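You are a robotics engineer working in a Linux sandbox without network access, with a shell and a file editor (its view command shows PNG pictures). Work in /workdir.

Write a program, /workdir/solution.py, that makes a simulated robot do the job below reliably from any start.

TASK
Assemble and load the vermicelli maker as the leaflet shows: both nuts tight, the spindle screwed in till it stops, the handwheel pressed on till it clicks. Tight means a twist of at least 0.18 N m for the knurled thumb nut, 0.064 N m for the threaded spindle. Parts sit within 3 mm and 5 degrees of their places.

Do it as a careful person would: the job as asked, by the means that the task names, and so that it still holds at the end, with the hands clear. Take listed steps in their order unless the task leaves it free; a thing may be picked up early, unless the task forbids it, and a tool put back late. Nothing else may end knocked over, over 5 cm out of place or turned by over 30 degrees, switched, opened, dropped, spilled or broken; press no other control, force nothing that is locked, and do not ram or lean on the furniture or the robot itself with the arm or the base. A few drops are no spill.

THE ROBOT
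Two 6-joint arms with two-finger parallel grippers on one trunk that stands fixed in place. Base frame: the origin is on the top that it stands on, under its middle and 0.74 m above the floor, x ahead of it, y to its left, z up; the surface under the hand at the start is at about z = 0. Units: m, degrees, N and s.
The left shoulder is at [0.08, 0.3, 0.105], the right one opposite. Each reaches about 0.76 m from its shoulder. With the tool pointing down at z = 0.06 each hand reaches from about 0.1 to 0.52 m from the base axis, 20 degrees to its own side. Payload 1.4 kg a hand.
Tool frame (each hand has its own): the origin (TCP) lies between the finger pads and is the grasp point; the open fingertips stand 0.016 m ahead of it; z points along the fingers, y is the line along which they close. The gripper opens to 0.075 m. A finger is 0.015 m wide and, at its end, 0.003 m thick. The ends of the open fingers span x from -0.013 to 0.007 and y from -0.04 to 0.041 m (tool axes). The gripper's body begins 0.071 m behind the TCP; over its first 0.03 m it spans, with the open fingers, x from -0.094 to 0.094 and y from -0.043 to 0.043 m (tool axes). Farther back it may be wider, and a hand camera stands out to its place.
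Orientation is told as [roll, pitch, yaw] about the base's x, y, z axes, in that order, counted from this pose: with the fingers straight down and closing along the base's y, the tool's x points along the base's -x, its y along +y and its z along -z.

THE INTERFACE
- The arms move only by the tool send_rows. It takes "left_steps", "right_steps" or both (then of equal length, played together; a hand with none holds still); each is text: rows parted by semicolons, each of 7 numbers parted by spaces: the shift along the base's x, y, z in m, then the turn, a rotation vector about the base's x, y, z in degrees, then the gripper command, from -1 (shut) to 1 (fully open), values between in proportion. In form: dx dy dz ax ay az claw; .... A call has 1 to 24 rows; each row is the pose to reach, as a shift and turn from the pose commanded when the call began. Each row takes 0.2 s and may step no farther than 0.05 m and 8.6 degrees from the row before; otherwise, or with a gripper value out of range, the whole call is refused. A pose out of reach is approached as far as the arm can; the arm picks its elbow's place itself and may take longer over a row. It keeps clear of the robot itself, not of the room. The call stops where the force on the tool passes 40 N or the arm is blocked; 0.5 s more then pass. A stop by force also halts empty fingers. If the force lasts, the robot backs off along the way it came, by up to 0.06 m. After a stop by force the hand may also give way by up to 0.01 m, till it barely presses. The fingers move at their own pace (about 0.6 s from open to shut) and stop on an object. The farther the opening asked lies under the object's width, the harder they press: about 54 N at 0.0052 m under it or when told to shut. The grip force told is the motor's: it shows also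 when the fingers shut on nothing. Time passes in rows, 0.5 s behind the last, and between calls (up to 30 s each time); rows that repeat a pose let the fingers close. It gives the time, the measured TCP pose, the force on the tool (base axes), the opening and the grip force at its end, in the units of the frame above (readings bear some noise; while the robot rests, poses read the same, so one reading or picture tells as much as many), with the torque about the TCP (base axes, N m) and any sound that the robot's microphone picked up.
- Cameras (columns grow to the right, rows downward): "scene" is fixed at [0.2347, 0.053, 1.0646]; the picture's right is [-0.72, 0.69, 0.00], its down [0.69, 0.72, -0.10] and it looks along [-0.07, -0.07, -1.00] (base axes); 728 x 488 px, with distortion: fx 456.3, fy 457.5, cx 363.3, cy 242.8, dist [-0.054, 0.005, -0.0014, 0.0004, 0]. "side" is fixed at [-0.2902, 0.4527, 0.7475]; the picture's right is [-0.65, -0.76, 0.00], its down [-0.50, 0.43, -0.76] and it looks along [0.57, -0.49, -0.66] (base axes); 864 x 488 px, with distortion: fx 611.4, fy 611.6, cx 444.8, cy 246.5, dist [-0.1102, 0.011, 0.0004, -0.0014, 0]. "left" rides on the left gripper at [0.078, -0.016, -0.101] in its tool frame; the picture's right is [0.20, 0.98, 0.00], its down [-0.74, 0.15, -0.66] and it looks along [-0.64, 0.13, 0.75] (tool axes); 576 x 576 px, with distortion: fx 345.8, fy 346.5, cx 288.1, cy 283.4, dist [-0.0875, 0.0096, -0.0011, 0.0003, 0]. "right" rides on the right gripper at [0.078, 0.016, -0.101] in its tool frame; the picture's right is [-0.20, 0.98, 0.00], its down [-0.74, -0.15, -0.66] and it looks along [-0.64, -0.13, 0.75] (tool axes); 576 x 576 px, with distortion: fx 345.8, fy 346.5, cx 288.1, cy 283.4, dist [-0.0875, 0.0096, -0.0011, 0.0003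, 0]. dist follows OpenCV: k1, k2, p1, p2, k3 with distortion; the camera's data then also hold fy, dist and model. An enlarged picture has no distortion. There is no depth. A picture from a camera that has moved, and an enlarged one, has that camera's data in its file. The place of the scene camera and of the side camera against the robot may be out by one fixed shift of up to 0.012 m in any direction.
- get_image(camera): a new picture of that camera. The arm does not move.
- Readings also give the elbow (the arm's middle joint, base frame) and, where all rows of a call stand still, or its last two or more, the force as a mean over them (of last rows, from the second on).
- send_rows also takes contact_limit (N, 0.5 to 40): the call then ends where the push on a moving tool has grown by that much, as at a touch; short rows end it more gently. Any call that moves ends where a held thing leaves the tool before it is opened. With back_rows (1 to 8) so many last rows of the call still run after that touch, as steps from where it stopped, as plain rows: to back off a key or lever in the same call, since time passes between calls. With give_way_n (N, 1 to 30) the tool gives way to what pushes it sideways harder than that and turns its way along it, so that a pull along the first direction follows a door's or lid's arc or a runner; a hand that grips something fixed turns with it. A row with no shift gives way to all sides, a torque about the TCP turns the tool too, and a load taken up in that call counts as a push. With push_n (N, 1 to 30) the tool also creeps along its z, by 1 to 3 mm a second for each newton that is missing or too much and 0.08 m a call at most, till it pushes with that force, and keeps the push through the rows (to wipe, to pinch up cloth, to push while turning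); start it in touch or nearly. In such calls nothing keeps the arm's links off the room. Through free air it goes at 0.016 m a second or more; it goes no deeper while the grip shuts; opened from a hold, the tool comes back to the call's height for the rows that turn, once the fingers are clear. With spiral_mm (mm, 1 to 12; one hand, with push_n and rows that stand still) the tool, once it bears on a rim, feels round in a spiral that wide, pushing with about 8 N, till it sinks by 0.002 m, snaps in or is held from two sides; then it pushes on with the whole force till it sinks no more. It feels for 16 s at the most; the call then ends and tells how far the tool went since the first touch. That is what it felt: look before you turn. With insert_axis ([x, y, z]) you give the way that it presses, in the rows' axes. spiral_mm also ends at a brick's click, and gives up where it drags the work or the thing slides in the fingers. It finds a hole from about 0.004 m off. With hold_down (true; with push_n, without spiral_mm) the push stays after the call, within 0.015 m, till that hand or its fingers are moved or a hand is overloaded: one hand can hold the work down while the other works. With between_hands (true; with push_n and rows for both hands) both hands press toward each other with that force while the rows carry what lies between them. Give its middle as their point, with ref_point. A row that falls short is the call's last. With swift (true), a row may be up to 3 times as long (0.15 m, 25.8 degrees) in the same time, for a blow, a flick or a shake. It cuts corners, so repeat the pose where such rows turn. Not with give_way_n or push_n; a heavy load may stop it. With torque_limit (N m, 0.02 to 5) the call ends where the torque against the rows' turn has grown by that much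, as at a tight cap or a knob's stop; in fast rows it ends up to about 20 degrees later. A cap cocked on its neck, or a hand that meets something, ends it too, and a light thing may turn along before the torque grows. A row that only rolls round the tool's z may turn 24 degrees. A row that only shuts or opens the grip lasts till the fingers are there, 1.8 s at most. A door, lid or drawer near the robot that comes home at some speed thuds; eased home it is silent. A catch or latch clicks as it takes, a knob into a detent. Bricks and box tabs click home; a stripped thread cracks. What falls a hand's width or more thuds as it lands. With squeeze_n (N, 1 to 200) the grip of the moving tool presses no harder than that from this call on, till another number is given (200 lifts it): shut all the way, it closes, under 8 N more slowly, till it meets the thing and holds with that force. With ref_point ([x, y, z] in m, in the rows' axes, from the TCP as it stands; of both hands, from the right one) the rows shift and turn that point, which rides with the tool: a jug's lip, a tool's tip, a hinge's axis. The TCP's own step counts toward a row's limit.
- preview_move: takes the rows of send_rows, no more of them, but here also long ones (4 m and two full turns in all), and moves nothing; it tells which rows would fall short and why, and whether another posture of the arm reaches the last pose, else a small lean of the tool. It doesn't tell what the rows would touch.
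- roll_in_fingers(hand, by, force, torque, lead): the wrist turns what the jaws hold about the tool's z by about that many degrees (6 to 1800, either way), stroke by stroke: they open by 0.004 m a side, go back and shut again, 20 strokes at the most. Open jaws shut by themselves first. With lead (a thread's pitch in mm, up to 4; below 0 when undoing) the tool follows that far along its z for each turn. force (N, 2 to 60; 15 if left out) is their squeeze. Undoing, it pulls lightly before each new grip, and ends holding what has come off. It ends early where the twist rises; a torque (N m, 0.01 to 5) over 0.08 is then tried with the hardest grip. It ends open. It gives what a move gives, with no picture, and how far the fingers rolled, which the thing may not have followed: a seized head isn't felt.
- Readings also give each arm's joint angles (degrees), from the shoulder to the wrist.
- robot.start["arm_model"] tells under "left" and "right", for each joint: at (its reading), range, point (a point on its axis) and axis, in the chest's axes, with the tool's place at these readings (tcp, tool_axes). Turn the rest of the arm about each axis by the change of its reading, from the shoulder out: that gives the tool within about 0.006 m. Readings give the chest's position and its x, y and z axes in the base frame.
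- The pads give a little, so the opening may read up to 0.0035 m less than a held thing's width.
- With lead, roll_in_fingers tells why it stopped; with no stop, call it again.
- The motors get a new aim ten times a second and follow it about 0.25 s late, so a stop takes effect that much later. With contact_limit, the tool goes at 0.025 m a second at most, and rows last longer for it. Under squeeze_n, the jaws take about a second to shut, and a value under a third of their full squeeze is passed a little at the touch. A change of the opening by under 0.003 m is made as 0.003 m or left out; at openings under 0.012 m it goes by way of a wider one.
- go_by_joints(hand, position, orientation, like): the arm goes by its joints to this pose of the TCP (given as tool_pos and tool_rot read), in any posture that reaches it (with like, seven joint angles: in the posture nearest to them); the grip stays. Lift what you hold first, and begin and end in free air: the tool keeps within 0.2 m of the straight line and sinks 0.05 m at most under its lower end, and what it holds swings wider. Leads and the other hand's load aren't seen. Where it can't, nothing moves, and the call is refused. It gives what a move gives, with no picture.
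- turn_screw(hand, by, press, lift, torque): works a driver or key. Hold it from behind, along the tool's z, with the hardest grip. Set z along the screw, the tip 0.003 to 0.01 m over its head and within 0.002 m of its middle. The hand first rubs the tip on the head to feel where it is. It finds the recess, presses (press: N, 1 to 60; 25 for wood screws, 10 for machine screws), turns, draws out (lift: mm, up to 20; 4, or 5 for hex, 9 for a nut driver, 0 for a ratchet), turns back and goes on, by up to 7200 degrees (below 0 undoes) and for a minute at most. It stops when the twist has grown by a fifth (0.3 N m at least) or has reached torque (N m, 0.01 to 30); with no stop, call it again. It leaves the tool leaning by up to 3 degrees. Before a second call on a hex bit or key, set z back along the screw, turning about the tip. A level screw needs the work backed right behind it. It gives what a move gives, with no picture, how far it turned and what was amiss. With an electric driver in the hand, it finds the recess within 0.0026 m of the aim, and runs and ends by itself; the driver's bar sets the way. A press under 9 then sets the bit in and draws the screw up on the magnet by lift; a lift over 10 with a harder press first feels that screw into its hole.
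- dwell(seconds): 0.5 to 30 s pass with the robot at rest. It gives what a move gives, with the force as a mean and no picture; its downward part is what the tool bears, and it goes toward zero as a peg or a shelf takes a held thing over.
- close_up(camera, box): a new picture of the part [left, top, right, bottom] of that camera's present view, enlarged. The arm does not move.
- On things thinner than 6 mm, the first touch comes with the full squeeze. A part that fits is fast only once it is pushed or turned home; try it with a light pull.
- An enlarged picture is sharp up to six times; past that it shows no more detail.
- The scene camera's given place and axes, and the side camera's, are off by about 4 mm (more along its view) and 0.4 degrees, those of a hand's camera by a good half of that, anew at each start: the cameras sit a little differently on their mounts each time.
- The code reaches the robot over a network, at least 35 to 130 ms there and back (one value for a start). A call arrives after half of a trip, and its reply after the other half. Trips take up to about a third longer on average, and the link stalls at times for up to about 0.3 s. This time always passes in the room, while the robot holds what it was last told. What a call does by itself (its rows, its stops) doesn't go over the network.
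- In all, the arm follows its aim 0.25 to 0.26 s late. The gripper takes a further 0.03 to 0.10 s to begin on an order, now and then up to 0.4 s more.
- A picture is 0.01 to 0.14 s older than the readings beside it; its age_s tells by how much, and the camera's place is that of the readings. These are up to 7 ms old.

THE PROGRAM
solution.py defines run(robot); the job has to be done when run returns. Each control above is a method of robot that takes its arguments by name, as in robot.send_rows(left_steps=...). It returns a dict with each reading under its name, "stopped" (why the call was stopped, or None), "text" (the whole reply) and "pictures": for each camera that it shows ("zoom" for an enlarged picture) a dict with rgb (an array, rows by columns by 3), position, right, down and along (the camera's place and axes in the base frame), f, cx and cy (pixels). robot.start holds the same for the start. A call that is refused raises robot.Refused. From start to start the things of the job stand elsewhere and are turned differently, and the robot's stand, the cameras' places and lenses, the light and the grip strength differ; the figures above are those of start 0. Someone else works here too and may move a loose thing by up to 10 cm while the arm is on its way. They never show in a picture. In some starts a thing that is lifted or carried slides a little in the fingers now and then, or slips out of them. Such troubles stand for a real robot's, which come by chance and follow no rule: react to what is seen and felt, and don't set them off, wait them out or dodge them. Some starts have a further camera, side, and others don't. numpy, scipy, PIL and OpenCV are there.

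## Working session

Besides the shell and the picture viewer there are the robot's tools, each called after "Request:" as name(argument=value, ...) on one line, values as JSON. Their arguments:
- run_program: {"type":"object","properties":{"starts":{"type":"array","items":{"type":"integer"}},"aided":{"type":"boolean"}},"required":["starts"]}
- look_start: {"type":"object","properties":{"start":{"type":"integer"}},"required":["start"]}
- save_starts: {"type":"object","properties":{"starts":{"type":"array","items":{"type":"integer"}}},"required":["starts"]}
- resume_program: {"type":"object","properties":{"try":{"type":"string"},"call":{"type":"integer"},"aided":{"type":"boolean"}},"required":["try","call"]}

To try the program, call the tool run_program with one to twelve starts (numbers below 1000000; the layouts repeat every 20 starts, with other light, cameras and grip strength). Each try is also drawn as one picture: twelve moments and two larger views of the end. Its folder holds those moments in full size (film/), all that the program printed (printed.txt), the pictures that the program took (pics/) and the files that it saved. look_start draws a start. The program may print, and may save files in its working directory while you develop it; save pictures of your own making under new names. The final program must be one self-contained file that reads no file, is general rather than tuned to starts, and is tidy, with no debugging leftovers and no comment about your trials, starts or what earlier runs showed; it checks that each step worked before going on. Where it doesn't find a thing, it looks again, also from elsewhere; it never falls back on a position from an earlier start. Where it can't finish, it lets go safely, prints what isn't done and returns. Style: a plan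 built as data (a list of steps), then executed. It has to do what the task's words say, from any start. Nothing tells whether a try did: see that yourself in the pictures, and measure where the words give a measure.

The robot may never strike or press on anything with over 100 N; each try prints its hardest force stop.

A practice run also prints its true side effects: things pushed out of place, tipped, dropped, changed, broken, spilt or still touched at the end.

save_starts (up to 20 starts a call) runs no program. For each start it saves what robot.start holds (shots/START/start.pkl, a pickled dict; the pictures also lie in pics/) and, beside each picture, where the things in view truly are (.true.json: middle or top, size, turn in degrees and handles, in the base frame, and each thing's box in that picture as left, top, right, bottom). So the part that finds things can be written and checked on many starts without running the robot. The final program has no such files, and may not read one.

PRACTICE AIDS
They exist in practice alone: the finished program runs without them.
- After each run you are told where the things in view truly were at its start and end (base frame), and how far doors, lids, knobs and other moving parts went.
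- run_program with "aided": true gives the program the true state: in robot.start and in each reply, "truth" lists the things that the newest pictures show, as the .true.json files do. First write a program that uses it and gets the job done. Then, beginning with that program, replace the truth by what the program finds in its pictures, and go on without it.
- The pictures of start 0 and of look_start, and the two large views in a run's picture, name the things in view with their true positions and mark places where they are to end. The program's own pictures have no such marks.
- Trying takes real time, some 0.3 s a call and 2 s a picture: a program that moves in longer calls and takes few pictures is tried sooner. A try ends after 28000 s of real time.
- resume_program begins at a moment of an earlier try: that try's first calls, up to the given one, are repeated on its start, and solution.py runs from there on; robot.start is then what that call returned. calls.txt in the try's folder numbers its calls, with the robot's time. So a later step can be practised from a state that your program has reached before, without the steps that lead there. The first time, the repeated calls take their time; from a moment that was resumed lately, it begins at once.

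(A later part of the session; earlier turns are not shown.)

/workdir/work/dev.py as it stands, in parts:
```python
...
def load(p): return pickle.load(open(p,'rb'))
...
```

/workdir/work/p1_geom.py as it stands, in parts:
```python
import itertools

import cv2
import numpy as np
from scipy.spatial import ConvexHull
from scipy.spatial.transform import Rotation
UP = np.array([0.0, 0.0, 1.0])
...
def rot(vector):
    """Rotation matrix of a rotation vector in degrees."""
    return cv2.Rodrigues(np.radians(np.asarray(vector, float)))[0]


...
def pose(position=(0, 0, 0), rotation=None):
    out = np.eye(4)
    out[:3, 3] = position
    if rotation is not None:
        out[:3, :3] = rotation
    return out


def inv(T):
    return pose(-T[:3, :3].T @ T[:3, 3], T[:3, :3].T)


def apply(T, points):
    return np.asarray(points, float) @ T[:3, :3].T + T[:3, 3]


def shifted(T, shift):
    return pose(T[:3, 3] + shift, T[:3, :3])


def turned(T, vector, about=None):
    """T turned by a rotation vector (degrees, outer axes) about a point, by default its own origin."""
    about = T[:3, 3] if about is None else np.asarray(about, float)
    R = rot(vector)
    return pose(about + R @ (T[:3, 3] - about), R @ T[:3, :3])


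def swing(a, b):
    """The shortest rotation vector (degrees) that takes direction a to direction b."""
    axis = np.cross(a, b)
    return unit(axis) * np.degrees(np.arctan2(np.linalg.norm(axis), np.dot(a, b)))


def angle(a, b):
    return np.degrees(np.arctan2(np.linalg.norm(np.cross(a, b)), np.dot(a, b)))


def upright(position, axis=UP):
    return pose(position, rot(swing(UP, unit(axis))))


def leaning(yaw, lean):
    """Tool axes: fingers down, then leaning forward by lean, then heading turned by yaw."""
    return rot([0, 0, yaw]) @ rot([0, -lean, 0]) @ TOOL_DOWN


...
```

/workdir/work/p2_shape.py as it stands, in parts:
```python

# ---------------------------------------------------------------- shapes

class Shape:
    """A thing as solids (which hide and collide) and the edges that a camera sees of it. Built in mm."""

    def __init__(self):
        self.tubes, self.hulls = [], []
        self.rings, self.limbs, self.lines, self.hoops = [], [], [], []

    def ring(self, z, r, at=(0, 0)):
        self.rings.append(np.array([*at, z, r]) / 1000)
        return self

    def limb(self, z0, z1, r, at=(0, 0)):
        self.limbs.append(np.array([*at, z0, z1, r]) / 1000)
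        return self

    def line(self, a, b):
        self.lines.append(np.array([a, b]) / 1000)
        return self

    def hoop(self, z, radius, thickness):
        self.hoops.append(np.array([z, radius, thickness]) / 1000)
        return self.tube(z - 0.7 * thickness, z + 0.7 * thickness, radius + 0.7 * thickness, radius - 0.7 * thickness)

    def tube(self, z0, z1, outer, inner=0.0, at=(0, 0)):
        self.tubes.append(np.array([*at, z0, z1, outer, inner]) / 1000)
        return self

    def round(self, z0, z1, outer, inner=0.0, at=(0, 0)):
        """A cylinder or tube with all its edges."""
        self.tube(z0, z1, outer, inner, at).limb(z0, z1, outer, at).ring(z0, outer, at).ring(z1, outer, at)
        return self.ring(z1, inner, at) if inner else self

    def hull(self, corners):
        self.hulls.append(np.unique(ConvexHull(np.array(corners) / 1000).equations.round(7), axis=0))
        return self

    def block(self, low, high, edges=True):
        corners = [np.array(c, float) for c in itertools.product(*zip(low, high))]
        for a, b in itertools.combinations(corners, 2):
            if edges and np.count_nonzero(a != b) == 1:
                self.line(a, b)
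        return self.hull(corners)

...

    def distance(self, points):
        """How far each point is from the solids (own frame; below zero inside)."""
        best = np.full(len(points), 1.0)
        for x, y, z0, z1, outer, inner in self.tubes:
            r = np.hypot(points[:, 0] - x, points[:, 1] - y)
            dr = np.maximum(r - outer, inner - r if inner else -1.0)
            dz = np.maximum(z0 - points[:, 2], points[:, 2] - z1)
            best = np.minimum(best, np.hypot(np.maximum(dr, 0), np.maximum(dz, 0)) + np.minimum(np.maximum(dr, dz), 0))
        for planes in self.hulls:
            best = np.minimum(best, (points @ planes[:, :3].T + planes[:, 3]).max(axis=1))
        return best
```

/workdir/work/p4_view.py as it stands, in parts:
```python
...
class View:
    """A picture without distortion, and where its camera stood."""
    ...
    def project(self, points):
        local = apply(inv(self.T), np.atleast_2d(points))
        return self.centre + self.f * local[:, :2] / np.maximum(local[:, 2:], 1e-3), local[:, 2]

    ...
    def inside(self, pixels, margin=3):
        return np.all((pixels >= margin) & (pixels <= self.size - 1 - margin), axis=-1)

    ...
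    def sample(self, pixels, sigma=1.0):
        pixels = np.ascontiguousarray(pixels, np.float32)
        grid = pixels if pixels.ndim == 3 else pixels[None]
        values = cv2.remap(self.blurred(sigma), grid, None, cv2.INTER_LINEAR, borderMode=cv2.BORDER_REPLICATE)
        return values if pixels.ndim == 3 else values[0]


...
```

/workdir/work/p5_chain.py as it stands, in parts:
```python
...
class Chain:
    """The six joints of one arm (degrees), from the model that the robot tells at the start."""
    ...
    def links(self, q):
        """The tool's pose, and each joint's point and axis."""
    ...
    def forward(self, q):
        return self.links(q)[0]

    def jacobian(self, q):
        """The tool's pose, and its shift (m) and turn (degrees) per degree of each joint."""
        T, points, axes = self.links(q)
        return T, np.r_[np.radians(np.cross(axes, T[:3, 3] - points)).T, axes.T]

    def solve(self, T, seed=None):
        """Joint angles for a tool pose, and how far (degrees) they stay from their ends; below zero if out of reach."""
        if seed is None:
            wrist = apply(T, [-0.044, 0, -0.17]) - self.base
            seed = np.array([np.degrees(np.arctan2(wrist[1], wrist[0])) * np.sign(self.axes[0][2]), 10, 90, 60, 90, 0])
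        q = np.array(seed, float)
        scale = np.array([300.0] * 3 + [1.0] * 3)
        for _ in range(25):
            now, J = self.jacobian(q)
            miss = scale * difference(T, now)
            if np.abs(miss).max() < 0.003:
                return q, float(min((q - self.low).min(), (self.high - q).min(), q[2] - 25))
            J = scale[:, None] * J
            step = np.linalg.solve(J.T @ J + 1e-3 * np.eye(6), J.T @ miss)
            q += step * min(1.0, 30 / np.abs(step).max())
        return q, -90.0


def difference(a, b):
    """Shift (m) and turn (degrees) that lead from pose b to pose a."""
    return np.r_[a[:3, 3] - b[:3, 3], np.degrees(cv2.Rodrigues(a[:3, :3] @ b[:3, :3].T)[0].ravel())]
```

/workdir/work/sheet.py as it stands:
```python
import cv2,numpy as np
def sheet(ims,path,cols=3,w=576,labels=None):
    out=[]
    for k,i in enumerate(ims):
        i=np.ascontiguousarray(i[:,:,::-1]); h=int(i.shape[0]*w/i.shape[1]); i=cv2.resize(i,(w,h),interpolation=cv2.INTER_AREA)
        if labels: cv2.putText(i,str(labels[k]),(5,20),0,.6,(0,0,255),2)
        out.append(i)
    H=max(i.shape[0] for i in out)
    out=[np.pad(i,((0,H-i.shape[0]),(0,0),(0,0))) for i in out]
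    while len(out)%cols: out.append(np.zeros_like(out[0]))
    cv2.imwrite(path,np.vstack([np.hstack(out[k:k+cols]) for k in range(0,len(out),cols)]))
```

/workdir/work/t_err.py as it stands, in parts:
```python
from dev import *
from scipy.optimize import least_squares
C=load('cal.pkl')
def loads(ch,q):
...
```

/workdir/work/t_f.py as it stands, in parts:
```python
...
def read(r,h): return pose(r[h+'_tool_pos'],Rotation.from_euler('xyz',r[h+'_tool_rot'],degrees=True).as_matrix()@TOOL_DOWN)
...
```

View /workdir/work/a.png

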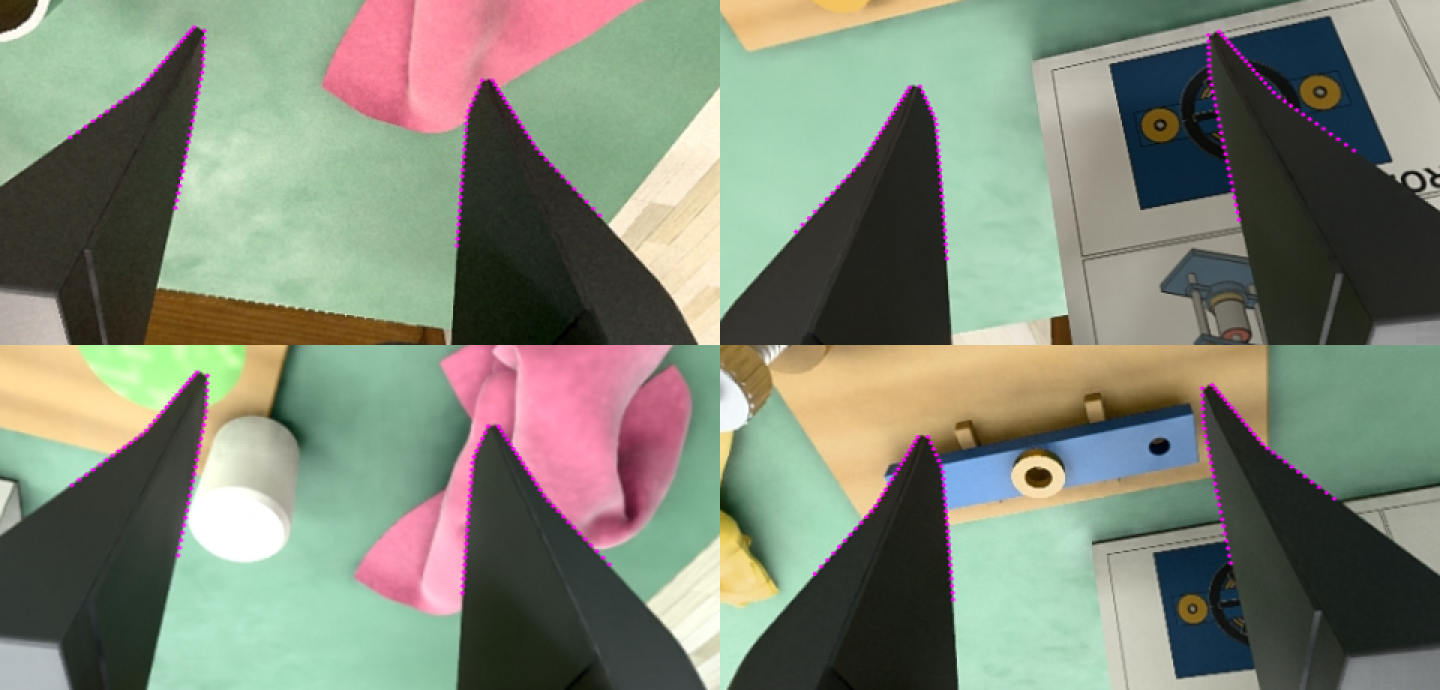

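```bash
cd /workdir/work
python3 - <<'E'
from dev import *
for st in (6,2):
    D=load(f'../runs/005_start{st}/log.pkl'); ch=Chain(D['start'],'right')
    for j in range(6):
        L=[l for l in D['LOG'] if l['tag']==f'j{j}']; c=np.array([ch.solve(l['cmd'])[0][j] for l in L]); q=np.array([ch.solve(l['T'])[0][j] for l in L])
        if j==0: print('cmd ',' '.join(f'{v:5.2f}' for v in c-c[0]))
        print('q',j,' ',' '.join(f'{v:5.2f}' for v in q-c[0]))
print(D['LOG'][-1]['r']['text'])
E
cat ../runs/007_start13/printed.txt | tail -12
```

```text
cmd   0.00  0.10  0.20  0.30  0.40  0.50  0.60  0.70  0.60  0.50  0.40  0.30  0.20  0.10 -0.00 -0.10 -0.20 -0.30 -0.40 -0.50 -0.60 -0.70 -0.80 -0.90 -0.80 -0.70 -0.60 -0.50 -0.40 -0.30 -0.20 -0.10
q 0   -0.50 -0.50 -0.17 -0.10  0.12  0.21  0.32  0.32  0.32  0.30  0.21  0.21  0.21  0.08  0.06  0.09  0.02 -0.08 -0.10 -0.16 -0.33 -0.35 -0.76 -0.76 -0.71 -0.71 -0.62 -0.62 -0.41 -0.48 -0.39 -0.39
q 1   -0.00 -0.04 -0.04 -0.04 -0.04  0.05 -0.05  0.35  0.33  0.32  0.32  0.31  0.34  0.34  0.19  0.23  0.23  0.23 -0.06 -0.23 -0.23 -0.22 -0.22 -0.50 -0.50 -0.50 -0.39 -0.38 -0.38 -0.45 -0.38 -0.38
q 2   -0.17 -0.16 -0.17 -0.16  0.20  0.16  0.16  0.19  0.25  0.24  0.22  0.22  0.22  0.21  0.21  0.21 -0.07 -0.06 -0.08 -0.01 -0.01 -0.06 -0.09 -0.52 -0.52 -0.52 -0.52 -0.52 -0.52 -0.52 -0.49 -0.47
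q 3   -0.08 -0.10 -0.03  0.03  0.16  0.24  0.22  1.17  1.17  1.17  1.16  1.06  0.85  0.88  0.69  0.57  0.55  0.30  0.01 -0.25 -0.53 -0.69 -0.84 -0.98 -1.01 -1.08 -1.03 -1.01 -0.94 -0.98 -0.84 -0.84
q 4   -0.29  0.02  0.00  0.09  0.98  0.97  1.35  1.46  1.48  1.55  1.27  1.28  1.26  0.90  0.39  0.07 -0.44 -0.27 -0.52 -0.98 -1.34 -1.77 -1.78 -2.03 -2.09 -2.04 -2.04 -1.39 -1.54 -1.24 -1.00 -1.00
q 5   -0.28 -0.23  0.31  0.34  0.80  1.27  1.33  1.76  1.74  1.67  1.67  0.97  0.89  0.35  0.35 -0.08 -0.36 -0.49 -0.86 -1.17 -1.40 -1.73 -2.00 -2.22 -2.47 -2.38 -2.03 -1.85 -1.84 -1.08 -1.19 -0.49
cmd   0.00  0.10  0.20  0.30  0.40  0.50  0.60  0.70  0.60  0.50  0.40  0.30  0.20  0.10 -0.00 -0.10 -0.20 -0.30 -0.40 -0.50 -0.60 -0.70 -0.80 -0.90 -0.80 -0.70 -0.60 -0.50 -0.40 -0.30 -0.20 -0.10
q 0    0.28  0.25  0.30  0.35  0.50  0.56  0.56  0.59  0.48  0.46  0.46  0.45  0.43  0.33  0.34  0.27  0.07  0.07  0.02 -0.03 -0.35 -0.31 -0.66 -0.75 -0.76 -0.74 -0.77 -0.64 -0.66 -0.49 -0.49 -0.22
q 1    0.13  0.13  0.13  0.13  0.20  0.29  0.29  0.27  0.26  0.27  0.28  0.27  0.25  0.27  0.28  0.21  0.20  0.20  0.20  0.08  0.07  0.08 -0.58 -0.57 -0.57 -0.57 -0.57 -0.59 -0.54 -0.54 -0.54 -0.54
q 2   -0.17 -0.11 -0.13 -0.10 -0.10  0.07  0.09  0.40  0.42  0.42  0.42  0.42  0.38  0.36  0.37  0.33  0.16  0.19  0.16 -0.09 -0.10 -0.18 -0.56 -0.58 -0.61 -0.61 -0.60 -0.59 -0.59 -0.59 -0.56 -0.56
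q 3    0.01 -0.00 -0.01  0.49  0.50  0.48  1.01  1.00  1.01  0.99  0.93  0.89  0.58  0.58  0.54  0.32  0.32 -0.01 -0.22 -0.51 -0.77 -0.78 -1.15 -1.39 -1.37 -1.38 -1.37 -1.41 -1.46 -1.46 -0.90 -0.89
q 4    0.01 -0.02  0.19  0.35  0.44  1.14  1.15  1.32  1.32  1.37  1.36  1.08  1.08  0.67  0.74 -0.18 -0.08 -0.43 -0.53 -0.94 -1.08 -1.77 -1.91 -2.26 -2.09 -2.31 -1.93 -1.76 -1.79 -1.55 -1.36 -0.92
q 5   -0.27  0.12  0.12  0.57  0.99  0.99  1.29  1.75  1.75  1.71  1.69  1.16  1.22  0.82  0.71  0.47 -0.12 -0.63 -0.81 -1.10 -1.28 -1.62 -2.03 -2.27 -2.27 -2.19 -1.97 -1.94 -1.49 -1.39 -1.30 -0.85
clock: 229.1
left_tool_pos: [0.2022, 0.3005, 0.2424]
left_tool_rot: [0.2, -30.9, 0.1]
left_ft_force: [1.1, -2.4, 1.2]
left_moment: [0.02, -0.06, 0.09]
left_finger_gap: 0.0749
left_grasp_force: 0.1
left_joint angles: [0.2, -37.5, 0.0, 102.9, 83.8, 90.4, 0.2]
left_elbow: [-0.081, 0.3, 0.3139]
right_tool_pos: [0.2009, -0.3002, 0.2398]
right_tool_rot: [-0.4, -30.1, -0.3]
right_ft_force: [1.3, 1.1, 0.3]
right_moment: [-0.01, -0.01, -0.04]
right_finger_gap: 0.0749
right_grasp_force: 0.1
right_joint angles: [0.8, -37.4, 0.0, 103.2, 84.1, 90.9, 0.9]
right_elbow: [-0.0799, -0.302, 0.3149]
left joints allow a turn about the tool's z of: [80.0, -80.0]
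chest position: [-0.0001, -0.0, 0.1051]
chest axes: [[1.0, 0.0, 0.0], [0.0, 1.0, 0.0], [0.0, 0.0, 1.0]]
chest position: [-0.0001, -0.0, 0.1048]
chest axes: [[1.0, -0.0001, 0.0], [0.0001, 1.0, 0.0], [0.0, 0.0, 1.0]]
a 2 10 mean [-0.37 -0.12 -1.19] sd [0.39 0.38 0.56 0.09 0.08 0.09] [0.08 0.09 0.15 0.1  0.08 0.1 ]
a 2 20 mean [-0.06  0.1  -0.68] sd [0.48 0.27 0.36 0.09 0.11 0.09] [0.08 0.05 0.08 0.11 0.1  0.1 ]
b 2 10 mean [-0.39  0.07 -0.92] sd [0.28 0.39 0.49 0.1  0.08 0.06] [0.09 0.08 0.15 0.14 0.09 0.07]
b 2 20 mean [-0.12 -0.09 -0.66] sd [0.26 0.2  0.27 0.04 0.06 0.09] [0.06 0.04 0.08 0.06 0.1  0.09]
c 2 20 mean [-0.   -0.1  -0.91] sd [0.31 0.46 0.41 0.14 0.09 0.05] [0.06 0.1  0.12 0.13 0.11 0.08]
d 1.5 10 mean [ 0.01  0.04 -0.55] sd [0.38 0.45 0.33 0.11 0.09 0.09] [0.07 0.08 0.09 0.11 0.08 0.07]
e 3 20 mean [ 0.07 -0.22 -0.75] sd [0.32 0.21 0.3  0.08 0.07 0.08] [0.05 0.08 0.09 0.09 0.08 0.08]
f 1.3 20 mean [-0.05  0.19 -0.5 ] sd [0.35 0.34 0.62 0.07 0.11 0.11] [0.08 0.08 0.13 0.1  0.13 0.11]
ramp mean [-0.04 -0.7  -1.22  0.29 -0.02  0.43] sd [0.28 0.31 0.31 0.1  0.15 0.12]
ramp slow mean [ 0.21 -0.48 -1.06  0.26 -0.03  0.54] sd [0.36 0.37 0.42 0.08 0.13 0.1 ]
```

```bash
cd /workdir/work; python3 - <<'E'
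from dev import *
S=load('../runs/004_start6/shots.pkl')
for i in (18,19,20,35,36): p=S[i]['pic']; print(S[i]['cam'],p['position'],p['along'],p['f'],p['cx'],p['cy'],p['rgb'].shape,list(p.keys()))
ims=[]
for s in (0,8,13):
    st=load(f'../shots/{s}/start.pkl'); v=View(st['pictures']['scene']); 
    tr=json.load(open(f'../shots/{s}/pics/000_scene.true.json')); c=[t['centre'] for t in tr['things'] if 'stand' in t['name']][0]; print(s,c,v.eye)
    xs=np.arange(.9,-.5,-.003); ys=np.arange(.85,-.85,-.003); P=np.array([[x+c[0]-.26,y+c[1],0] for x in xs for y in ys]); px=v.project(P)[0].reshape(len(xs),len(ys),2)
    im=v.sample(px,.5).astype(np.uint8); im[~v.inside(px)]=0
    for y in (.5,.6,-.6): im[:,np.argmin(abs(ys-y))]=(255,0,255)
    ims.append(im)
sheet(ims,'a.png',cols=3,w=500)
E
```

```text
side [-0.3093  0.4826  0.629 ] [ 0.5936 -0.6018 -0.5343] 1873.9 417.1 96.5 (486, 864, 3) ['position', 'right', 'down', 'along', 'f', 'cx', 'cy', 'age_s', 'rgb']
side [-0.3093  0.4826  0.629 ] [ 0.5936 -0.6018 -0.5343] 3659.3 403.3 -134.8 (486, 864, 3) ['position', 'right', 'down', 'along', 'f', 'cx', 'cy', 'age_s', 'rgb']
side [-0.3093  0.4826  0.629 ] [ 0.5936 -0.6018 -0.5343] 3627.4 404.1 222.5 (486, 864, 3) ['position', 'right', 'down', 'along', 'f', 'cx', 'cy', 'age_s', 'rgb']
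right [ 0.1429 -0.1395  0.269 ] [ 0.5517  0.6668 -0.501 ] 345.8 288.1 283.4 (576, 576, 3) ['position', 'right', 'down', 'along', 'f', 'cx', 'cy', 'fy', 'dist', 'model', 'age_s', 'rgb']
right [ 0.1429 -0.1395  0.269 ] [ 0.5518  0.6668 -0.501 ] 1100.2 336.6 962.0 (576, 576, 3) ['position', 'right', 'down', 'along', 'f', 'cx', 'cy', 'age_s', 'rgb']
0 [0.21, -0.105, 0.082] [0.2347 0.053  1.0646]
8 [0.31, 0.045, 0.082] [ 0.1409 -0.1541  0.9926]
13 [0.31, -0.005, 0.082] [-0.1125  0.0516  1.327 ]
```

View /workdir/work/a.png

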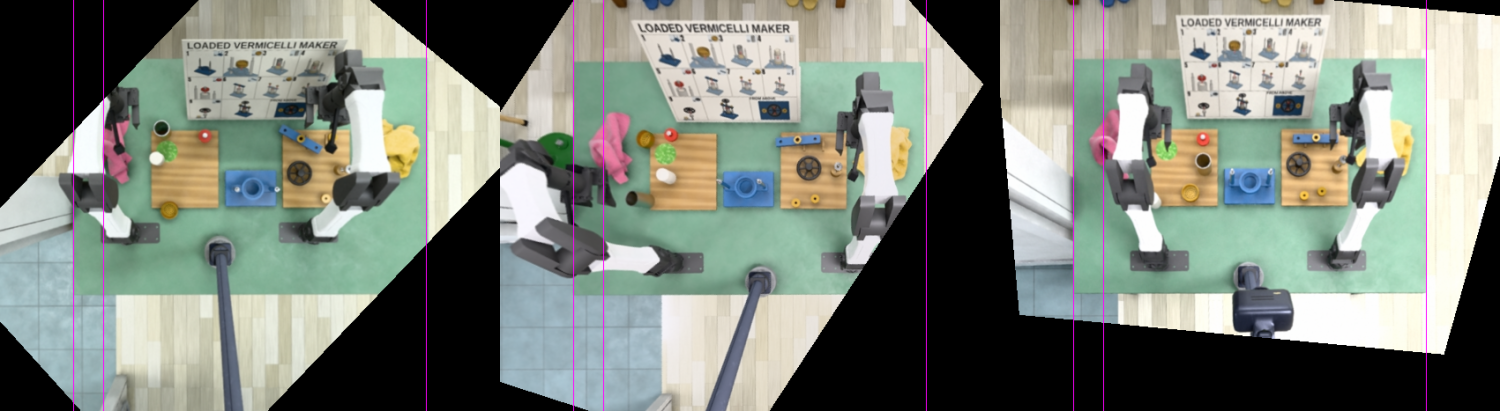

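```bash
cd /workdir/work; python3 - <<'E'
import re
s=open('p2_shape.py').read()
s=s.replace('''        self.rings, self.limbs, self.lines, self.hoops = [], [], [], []
''','''        self.rings, self.limbs, self.lines, self.hoops = [], [], [], []
        self.low, self.high = np.full(3, np.inf), np.full(3, -np.inf)

    def cover(self, points):
        self.low = np.minimum(self.low, np.min(points, axis=0) / 1000)
        self.high = np.maximum(self.high, np.max(points, axis=0) / 1000)
        return self
''')
s=s.replace('''        self.tubes.append(np.array([*at, z0, z1, outer, inner]) / 1000)
        return self
''','''        self.tubes.append(np.array([*at, z0, z1, outer, inner]) / 1000)
        return self.cover([(at[0] - outer, at[1] - outer, z0), (at[0] + outer, at[1] + outer, z1)])
''')
s=s.replace('''equations.round(7), axis=0))
        return self
''','''equations.round(7), axis=0))
        return self.cover(corners)
''')
s=s[:s.index('    def distance(self, points):')]+'''    def distance(self, points):
        """How far each point is from the solids (own frame; below zero inside, FAR at the most)."""
        result = np.full(len(points), FAR)
        near = np.all((points > self.low - FAR) & (points < self.high + FAR), axis=1)
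        if not near.any():
            return result
        points, best = points[near], result[near]
        for x, y, z0, z1, outer, inner in self.tubes:
            r = np.hypot(points[:, 0] - x, points[:, 1] - y)
            dr = np.maximum(r - outer, inner - r if inner else -1.0)
            dz = np.maximum(z0 - points[:, 2], points[:, 2] - z1)
            best = np.minimum(best, np.hypot(np.maximum(dr, 0), np.maximum(dz, 0)) + np.minimum(np.maximum(dr, dz), 0))
        for planes in self.hulls:
            best = np.minimum(best, (points @ planes[:, :3].T + planes[:, 3]).max(axis=1))
        result[near] = best
        return result


class Group:
    """Several placed shapes that act as one."""

    def __init__(self, members):
        self.members = [(shape, T, inv(T)) for shape, T in members]

    def edges(self, eye, step):
        found = [(*shape.edges(apply(back, eye), step), T) for shape, T, back in self.members]
        return np.vstack([apply(T, p) for p, _, T in found]), np.vstack([w @ T[:3, :3].T for _, w, T in found])

    def hides(self, points, eye, grow):
        hidden = np.zeros(len(points), bool)
        for shape, _, back in self.members:
            hidden |= shape.hides(apply(back, points), apply(back, eye), grow)
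        return hidden

    def distance(self, points):
        best = np.full(len(points), FAR)
        for shape, _, back in self.members:
            best = np.minimum(best, shape.distance(apply(back, points)))
        return best


def box_corners(low, high):
    return np.array(list(itertools.product(*zip(low, high))), float)


def corners_of(shape, T):
    return apply(T, box_corners(shape.low, shape.high))


def skin(pieces, spacing):
    """Points (m) spread over the faces of convex pieces (mm)."""
    points = []
    for corners in pieces:
        corners = np.array(corners, float)
        for a, b, c in corners[ConvexHull(corners).simplices]:
            n = int(max(np.linalg.norm(b - a), np.linalg.norm(c - a), np.linalg.norm(c - b)) / spacing) + 1
            i, j = np.array([(i, j) for i in range(n + 1) for j in range(n + 1 - i)]).T / n
            points.append(a + np.outer(i, b - a) + np.outer(j, c - a))
    points = np.vstack([np.array(corners, float) for corners in pieces] + points)
    return points[np.unique(np.rint(points / spacing), axis=0, return_index=True)[1]] / 1000
'''
s=s.replace("corners = [np.array(c, float) for c in itertools.product(*zip(low, high))]","corners = box_corners(low, high)")
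s=s.replace("# ---------------------------------------------------------------- shapes\n","# ---------------------------------------------------------------- shapes\n\nFAR = 0.04\n\n")
open('p2_shape.py','w').write(s)
s=open('p1_geom.py').read()
s=s.replace("import itertools\n","import functools\nimport itertools\nfrom dataclasses import dataclass\n").replace("from scipy.spatial import ConvexHull","from scipy.optimize import least_squares\nfrom scipy.spatial import ConvexHull")
s+='''

def difference(a, b):
    """Shift (m) and turn (degrees) that lead from pose b to pose a."""
    return np.r_[a[:3, 3] - b[:3, 3], np.degrees(cv2.Rodrigues(a[:3, :3] @ b[:3, :3].T)[0].ravel())]


def between(a, b, share):
    step = difference(b, a) * share
    return turned(shifted(a, step[:3]), step[3:])


def tilt(T):
    return angle(T[:3, 2], UP)


def heading(direction):
    return np.degrees(np.arctan2(direction[1], direction[0]))


def levelled(T, position):
    """T at another position, with its z axis swung upright."""
    return pose(position, rot(swing(T[:3, 2], UP)) @ T[:3, :3])
'''
open('p1_geom.py','w').write(s)
s=open('p5_chain.py').read()
s=s[:s.index('\n\ndef difference')]
s+='''
    def loads(self, q):
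        """Roughly the torque (N m) that the arm's weight puts on each joint."""
        T, points, axes = self.links(q)
        centres = np.array([points[1], (points[1] + points[2]) / 2, (points[2] + points[3]) / 2, points[3], points[4],
                            apply(T, [-0.04, 0, -0.11])])
        weights = 9.8 * np.array([0.0, 1.3, 1.0, 0.45, 0.4, 0.8])
        levers = np.array([weights[j:] @ (centres[j:] - points[j]) for j in range(6)])
        return np.sum(np.cross(levers, -UP) * axes, axis=1)


class Errors:
    """How the true tool differs from the read one: joint offsets, flex, play, the tool's seat and the arm's foot."""

    SPREAD = np.r_[[2.5] * 6, 0.01, 0.15, 0.3, 0.6, 0.6, 0.01, 0.01, 0.01, 0.01, 0.3, 0.3, 0.01,
                   [1.5] * 3, [0.4] * 3, 8.0, 8.0, 2.0, 0.5, 0.5, 0.5]

    def __init__(self, chain, values=None):
        self.chain = chain
        self.values = np.zeros(30) if values is None else values
        self.offset, self.flex, self.play, seat, foot = self.values.reshape(5, 6)
        self.seat = pose(seat[:3] / 1000, rot(seat[3:]))
        self.foot = turned(pose(foot[:3] / 1000), foot[3:], chain.base)

    def bend(self, loads):
        return self.offset + self.flex * loads + self.play * np.tanh(loads / 0.15)

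    def true(self, q, loads=None):
        bend = self.bend(self.chain.loads(q) if loads is None else loads)
        return self.foot @ self.chain.forward(q + bend) @ self.seat

    def joints(self, T, seed=None):
        """The joint readings at which the tool truly has this pose, and their distance from the joints' ends."""
        bent, found = self.chain.solve(inv(self.foot) @ T @ inv(self.seat), seed)
        if not found:
            return bent, -90.0
        q = bent - self.bend(self.chain.loads(bent - self.offset))
        return q, self.chain.margin(q)

    def fitted(self, sightings):
        """The errors that best explain pairs of joint readings and true tool poses."""
        loads = [self.chain.loads(q) for q, _ in sightings]
        scale = np.array([1400.0] * 3 + [5.0] * 3)

        def misses(values):
            errors = Errors(self.chain, values)
            return np.concatenate([scale * difference(T, errors.true(q, load)) for (q, T), load in zip(sightings, loads)]
                                  + [values / self.SPREAD])

        return Errors(self.chain, least_squares(misses, self.values, loss="soft_l1", diff_step=None, max_nfev=20).x)
'''
s=s.replace('''        """Joint angles for a tool pose, and how far (degrees) they stay from their ends; below zero if out of reach."""''','''        """Joint angles for a tool pose, and whether they reach it."""''')
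s=s.replace("return q, float(min((q - self.low).min(), (self.high - q).min(), q[2] - 25))","return q, True").replace('''        return q, -90.0
''','''        return q, False

    def margin(self, q):
        """How far (degrees) the joints stay from their ends and the elbow from being stretched."""
        return float(min((q - self.low).min(), (self.high - q).min(), q[2] - 25))
''',1).replace(", diff_step=None","")
open('p5_chain.py','w').write(s)
E
cat > p3_parts.py <<'E'


# ---------------------------------------------------------------- the gripper

FINGER = ([(5, 16, 3), (-7, 16, 3), (8, -14, 9), (-31, -14, 9)],
          [(8, -14, 9), (-31, -14, 9), (11, -54, 25), (11, -64, 25), (-57, -36, 19), (-57, -64, 25)],
          [(-57, -36, 19), (-57, -64, 25), (-75, -46, 23), (-94, -51, 25), (-94, -64, 25)])
PAD = np.array([-0.0015, 0.0, 0.009])
FULL_OPENING = 0.075


def hand_pieces(gap, mirror):
    """Fingers (x, z and thickness at each corner), body, wrist and camera as convex pieces (mm, tool frame)."""
    fingers = [[(x, side * (gap / 2 + k * thick), z) for x, z, thick in piece for k in (0, 1)]
               for side in (-1, 1) for piece in FINGER]
    motor = [(-44 + 31 * np.cos(t), 31 * np.sin(t), z) for t in np.arange(8) * np.pi / 4 for z in (-84, -200)]
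    stalk = [(x, mirror * y + dy, z + dz) for x, y, z in ((-16, 4, -114), (80, 16, -110)) for dy in (-5, 5) for dz in (-5, 5)]
    return fingers + [box_corners((-92, -43, -84), (6, 43, -62)), box_corners((-92, -16, -106), (-70, 16, -84)), motor,
                      stalk, box_corners((72, mirror * 18 - 14, -126), (100, mirror * 18 + 14, -96))]


@functools.lru_cache(None)
def hand_shape(gap, mirror, with_camera):
    shape = Shape()
    for piece in hand_pieces(gap, mirror)[:None if with_camera else -2]:
        shape.hull(piece)
    return shape


@functools.lru_cache(None)
def hand_skin(gap, mirror, spacing):
    return skin(hand_pieces(gap, mirror), spacing)


def fingertip_edges():
    """The outline of the open fingers as their own camera sees it."""
    shape = Shape()
    for side in (-1, 1):
        inner = [(7.0, 37.5, 16.3), (-5.6, 37.5, 16.0), (-29.7, 37.9, -14)]
        outer = [(7.0, 39.7, 16.3), (7.0, 45.0, -12), (9.0, 51.7, -33)]
        for a, b in [inner[:2], inner[1:], outer[:2], outer[1:]]:
            shape.line(np.multiply(a, (1, side, 1)), np.multiply(b, (1, side, 1)))
    return shape


# ---------------------------------------------------------------- the things of the job (mm, origin under the middle)

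POST = 58


def stand_shape():
    shape = Shape().block((-59.4, -84.4, 0), (59.4, 84.4, 12.5)).tube(40, 50, 35.9, 20.8).tube(50, 56, 35.9, 29)
    for z, r in ((56, 35.9), (56, 29), (50, 29), (50, 20.8), (40, 20.8), (40, 35.9)):
        shape.ring(z, r)
    for side in (-1, 1):
        at = (0, side * POST)
        shape.tube(12, 141, 7, at=at).limb(50, 141, 7, at).ring(141, 7, at)
        shape.tube(141, 162, 4, at=at).limb(141, 162, 4, at).ring(163, 3, at)
        shape.block((-13, min(side * 33, side * 72), 40), (13, max(side * 33, side * 72), 50), edges=False)
    return shape


SHAPES = {
    "stand": stand_shape(),
    "die": Shape().tube(0, 18, 28.5, 25.5).tube(0, 4, 28.2).limb(2, 18, 28.5)
                  .ring(18, 28.5).ring(18, 25.5).ring(4, 25.5).ring(0, 27.5),
    "barrel": Shape().round(0, 68, 25, 22.3).ring(0, 22.3),
    "dough": Shape().tube(3, 55, 21).tube(0, 58, 19).limb(3, 55, 21).ring(58, 19).ring(0, 19).ring(55, 21).ring(3, 21),
    "piston": Shape().round(0, 9, 21.5).round(9, 23, 7.5),
    "crossbar": Shape().block((-14, -75, 0), (14, 75, 10)).round(10, 16, 12.5, 6.5)
                       .ring(10, 4.8, (0, POST)).ring(10, 4.8, (0, -POST)),
    "nut": Shape().round(5, 16, 14, 4.2).round(0, 5, 7.5),
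    "spindle": Shape().tube(0, 64, 5.9).limb(0, 64, 5.9).ring(0, 5.9).tube(64, 80, 12.5).limb(64, 80, 13).ring(64, 13)
                      .ring(80, 12.5).tube(80, 91, 4.9).limb(80, 91, 4.9).ring(80, 4.9).tube(91, 94, 3).ring(94, 3),
    "handwheel": Shape().hoop(5, 37, 4.75).tube(0, 26, 11.1).limb(10, 26, 11.1).ring(26, 10.9),
    "holder": Shape().round(0, 30, 17.8, 6.6),
    "board": Shape().block((-130, -112.5, 0), (130, 112.5, 8)),
}


@dataclass
class Grip:
    """How a part may be held: the lowest fingertip corner stands floor above its foot (m, degrees, N)."""
    floor: float
    width: float
    leans: tuple
    squeeze: float = 200.0
    sideways: tuple = (0.0,)
    spins: tuple = tuple(range(-180, 180, 15))

    def tool(self, spin, lean, sideways):
        """The tool's pose in the part's frame."""
        R = leaning(spin, lean)
        position = R[:, 1] * sideways - R @ PAD
        position[2] = self.floor - min((R @ [x, 0, 0.016])[2] for x in (0.005, -0.007))
        return pose(position, R)


GRIPS = {
    "die": Grip(0.008, 0.003, (0, 5, 10), sideways=(-0.027, 0.027)),
    "barrel": Grip(0.044, 0.050, (10, 15, 20, 25)),
    "dough": Grip(0.038, 0.042, (10, 20, 30, 40), squeeze=4.0),
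    "piston": Grip(0.011, 0.015, (10, 15, 20, 25, 30)),
    "crossbar": Grip(0.002, 0.028, (15, 20, 25, 30, 35), spins=(-90, 90)),
    "nut": Grip(0.0035, 0.028, (20, 25, 30, 35)),
    "spindle": Grip(0.0645, 0.026, (30, 35, 40)),
    "handwheel": Grip(0.011, 0.022, (25, 30, 35)),
}
E
python3 - <<'E'
from dev import *
import time
C=load('cal.pkl'); rows,start=C[13]
for hand in ('left','right'):
    ch=Chain(start,hand); R=[(ch.solve(r['T'])[0],r['true']) for r in rows if r['hand']==hand and r['score']>.55]
    t=time.time(); E=Errors(ch).fitted(R[::3]); print(time.time()-t,len(R[::3]),E.values.round(2))
    D=np.array([difference(T,E.true(q))*[1e3,1e3,1e3,1,1,1] for q,T in R]); print(np.sqrt((D**2).mean(0)),abs(D).max(0))
    t=time.time(); print(np.abs([difference(E.true(E.joints(T)[0]),T) for q,T in R]).max(0),(time.time()-t)/len(R))
print(len(hand_skin(30,1,5)),len(hand_skin(30,1,10)))
E
```

```text
0.36129045486450195 6 [ 0.64 -0.33  0.86 -1.27  0.62 -0.72 -0.   -0.05  0.11 -0.63  0.05 -0.    0.   -0.    0.   -0.02  0.05 -0.   -3.76 -2.08 -0.18  0.01  0.08  0.08  2.79 -1.57  0.42  0.69
 -0.26 -0.03]
[0.9181 2.0066 2.2688 0.5946 0.3515 0.2455] [1.8701 4.1448 4.5089 1.2348 0.8645 0.543 ]
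[0.     0.     0.     0.0024 0.0019 0.0001] 0.0009549856185913086
0.3961160182952881 7 [-0.71 -0.08  0.32 -0.99 -1.04 -0.36  0.    0.03 -0.03 -0.13  0.01  0.    0.   -0.    0.   -0.01  0.01  0.   -1.17  0.51  1.22 -0.17  0.11 -0.04 -5.86 -1.4  -0.53 -0.32
 -0.21 -0.03]
[1.04   0.8198 0.5709 0.1108 0.0636 0.2745] [2.2127 1.7108 1.4439 0.3498 0.1607 0.5196]
[0.     0.     0.     0.0015 0.0012 0.0001] 0.0009615540504455567
3758 840
```

```bash
cd /workdir/work; python3 - <<'E'
from dev import *
C=load('cal.pkl'); rows,start=C[13]
ch=Chain(start,'left'); RR=[r for r in rows if r['hand']=='left' and r['score']>.55]; R=[(ch.solve(r['T'])[0],r['true']) for r in RR]
Errors.SPREAD[18:21]=4
E=Errors(ch).fitted(R); print(E.values.round(2))
for (q,T),r in zip(R,RR):
    d=difference(T,E.true(q)); J=ch.jacobian(q)[1]
    print(r['tag'],f"{r['score']:.2f}",r['n'],q.round(0),(d*[1e3,1e3,1e3,1,1,1]).round(1),np.linalg.solve(J,d).round(1),ch.loads(q)[3:5].round(2))
E
```

```text
[-0.4  -0.7  -1.48 -1.47 -0.36 -1.54  0.    0.05  0.5  -1.94  0.04 -0.   -0.   -0.   -0.   -0.02  0.03 -0.   -6.72 -1.19 -2.62  0.21  0.04  0.04 -5.1   2.55  1.11  1.67
 -0.22  0.01]
cal 0.80 308 [55.  3. 83. 73. 93.  7.] [-0.4  1.2  0.4  0.1 -0.3  0.5] [ 0.1 -0.3  0.3 -0.   0.5  0.4] [ 0.6  -0.02]
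cal 0.73 318 [56. 10. 76. 84. 99. 45.] [-1.5 -0.   0.  -0.2 -0.2 -0.1] [ 0.3 -0.5  0.6 -0.4  0.1  0.2] [ 0.35 -0.05]
cal 0.84 204 [ 39.  13.  70.  74.  70. -41.] [-1.1 -3.6 -0.7 -0.3  0.  -0.1] [ 0.4  0.1  0.2 -0.6 -0.1  0.4] [0.61 0.12]
cal 0.77 314 [57. 10. 72. 83. 98. 28.] [-0.1  0.   1.6  0.2  0.3  0.2] [-0.   0.5 -1.1  0.9 -0.1  0.2] [ 0.46 -0.04]
cal+ 0.77 310 [57. 10. 72. 83. 99. 29.] [-1.1 -1.1  1.7  0.3  0.4  0. ] [ 0.2  0.7 -1.3  1.1 -0.1  0.2] [ 0.46 -0.05]
cal- 0.77 317 [57. 11. 72. 83. 98. 28.] [ 0.5 -0.1  1.3  0.3  0.5  0.2] [-0.2  0.7 -1.2  1.  -0.2  0.1] [ 0.44 -0.04]
cal 0.58 258 [ 38.  12.  72.  80.  70. -52.] [-0.2  4.2  2.1  0.3  0.1 -0.1] [-0.5 -0.1 -0.5  1.1  0.  -0.6] [0.48 0.13]
cal 0.78 295 [52.  5. 84. 67. 98. 19.] [ 0.2  0.4 -0.3  0.  -0.1  0.5] [ 0.  -0.   0.1 -0.   0.3  0.4] [ 0.64 -0.05]
cal 0.85 288 [51.  3. 85. 65. 95. 10.] [ 0.  -0.4 -0.9 -0.   0.  -0.4] [-0.  -0.   0.2 -0.3 -0.2 -0.3] [ 0.7  -0.03]
cal 0.65 253 [ 38.  11.  72.  82.  73. -49.] [-0.4  0.7  4.6  1.4  0.   0. ] [ 0.5  1.2 -2.7  2.4  1.2  0.2] [0.46 0.1 ]
cal+ 0.65 254 [ 38.  10.  72.  82.  73. -49.] [-0.6  0.5  4.4  1.4  0.   0. ] [ 0.6  1.2 -2.7  2.3  1.2  0.3] [0.47 0.1 ]
cal- 0.63 256 [ 37.  12.  71.  83.  72. -50.] [1.2 1.5 3.7 1.3 0.1 0.2] [ 0.2  1.3 -2.7  2.2  1.   0.1] [0.45 0.11]
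cal 0.82 279 [ 44.  11.  69.  82.  84. -19.] [ 0.1 -2.5 -1.4 -0.5 -0.3 -0.3] [ 0.2 -0.4  0.9 -1.1 -0.2 -0.1] [0.53 0.03]
cal 0.83 258 [ 46.  14.  68.  82.  81. -30.] [ 1.2 -0.7 -1.2 -0.4 -0.3  0.1] [-0.1 -0.3  0.8 -0.9 -0.1  0. ] [0.48 0.05]
cal+ 0.83 265 [ 45.   8.  74.  79.  79. -30.] [-0.4 -1.9 -1.5 -0.3 -0.2 -0.3] [ 0.2 -0.2  0.7 -0.8 -0.1 -0. ] [0.55 0.07]
cal- 0.83 261 [ 44.   9.  73.  79.  78. -30.] [ 0.9 -1.1 -1.1 -0.3  0.  -0.1] [-0.1  0.   0.3 -0.5 -0.3 -0.1] [0.54 0.07]
cal 0.86 284 [ 48.  12.  69.  78.  85. -11.] [ 0.6  0.4 -1.1 -0.2 -0.  -0. ] [-0.2 -0.3  0.6 -0.5 -0.2 -0.1] [0.59 0.03]
cal 0.81 280 [ 55.  15.  69.  80. 103.  38.] [ 0.8  1.9 -0.9 -0.4 -0.  -0.1] [-0.4 -0.7  1.2 -0.9 -0.3 -0.4] [ 0.49 -0.08]
```

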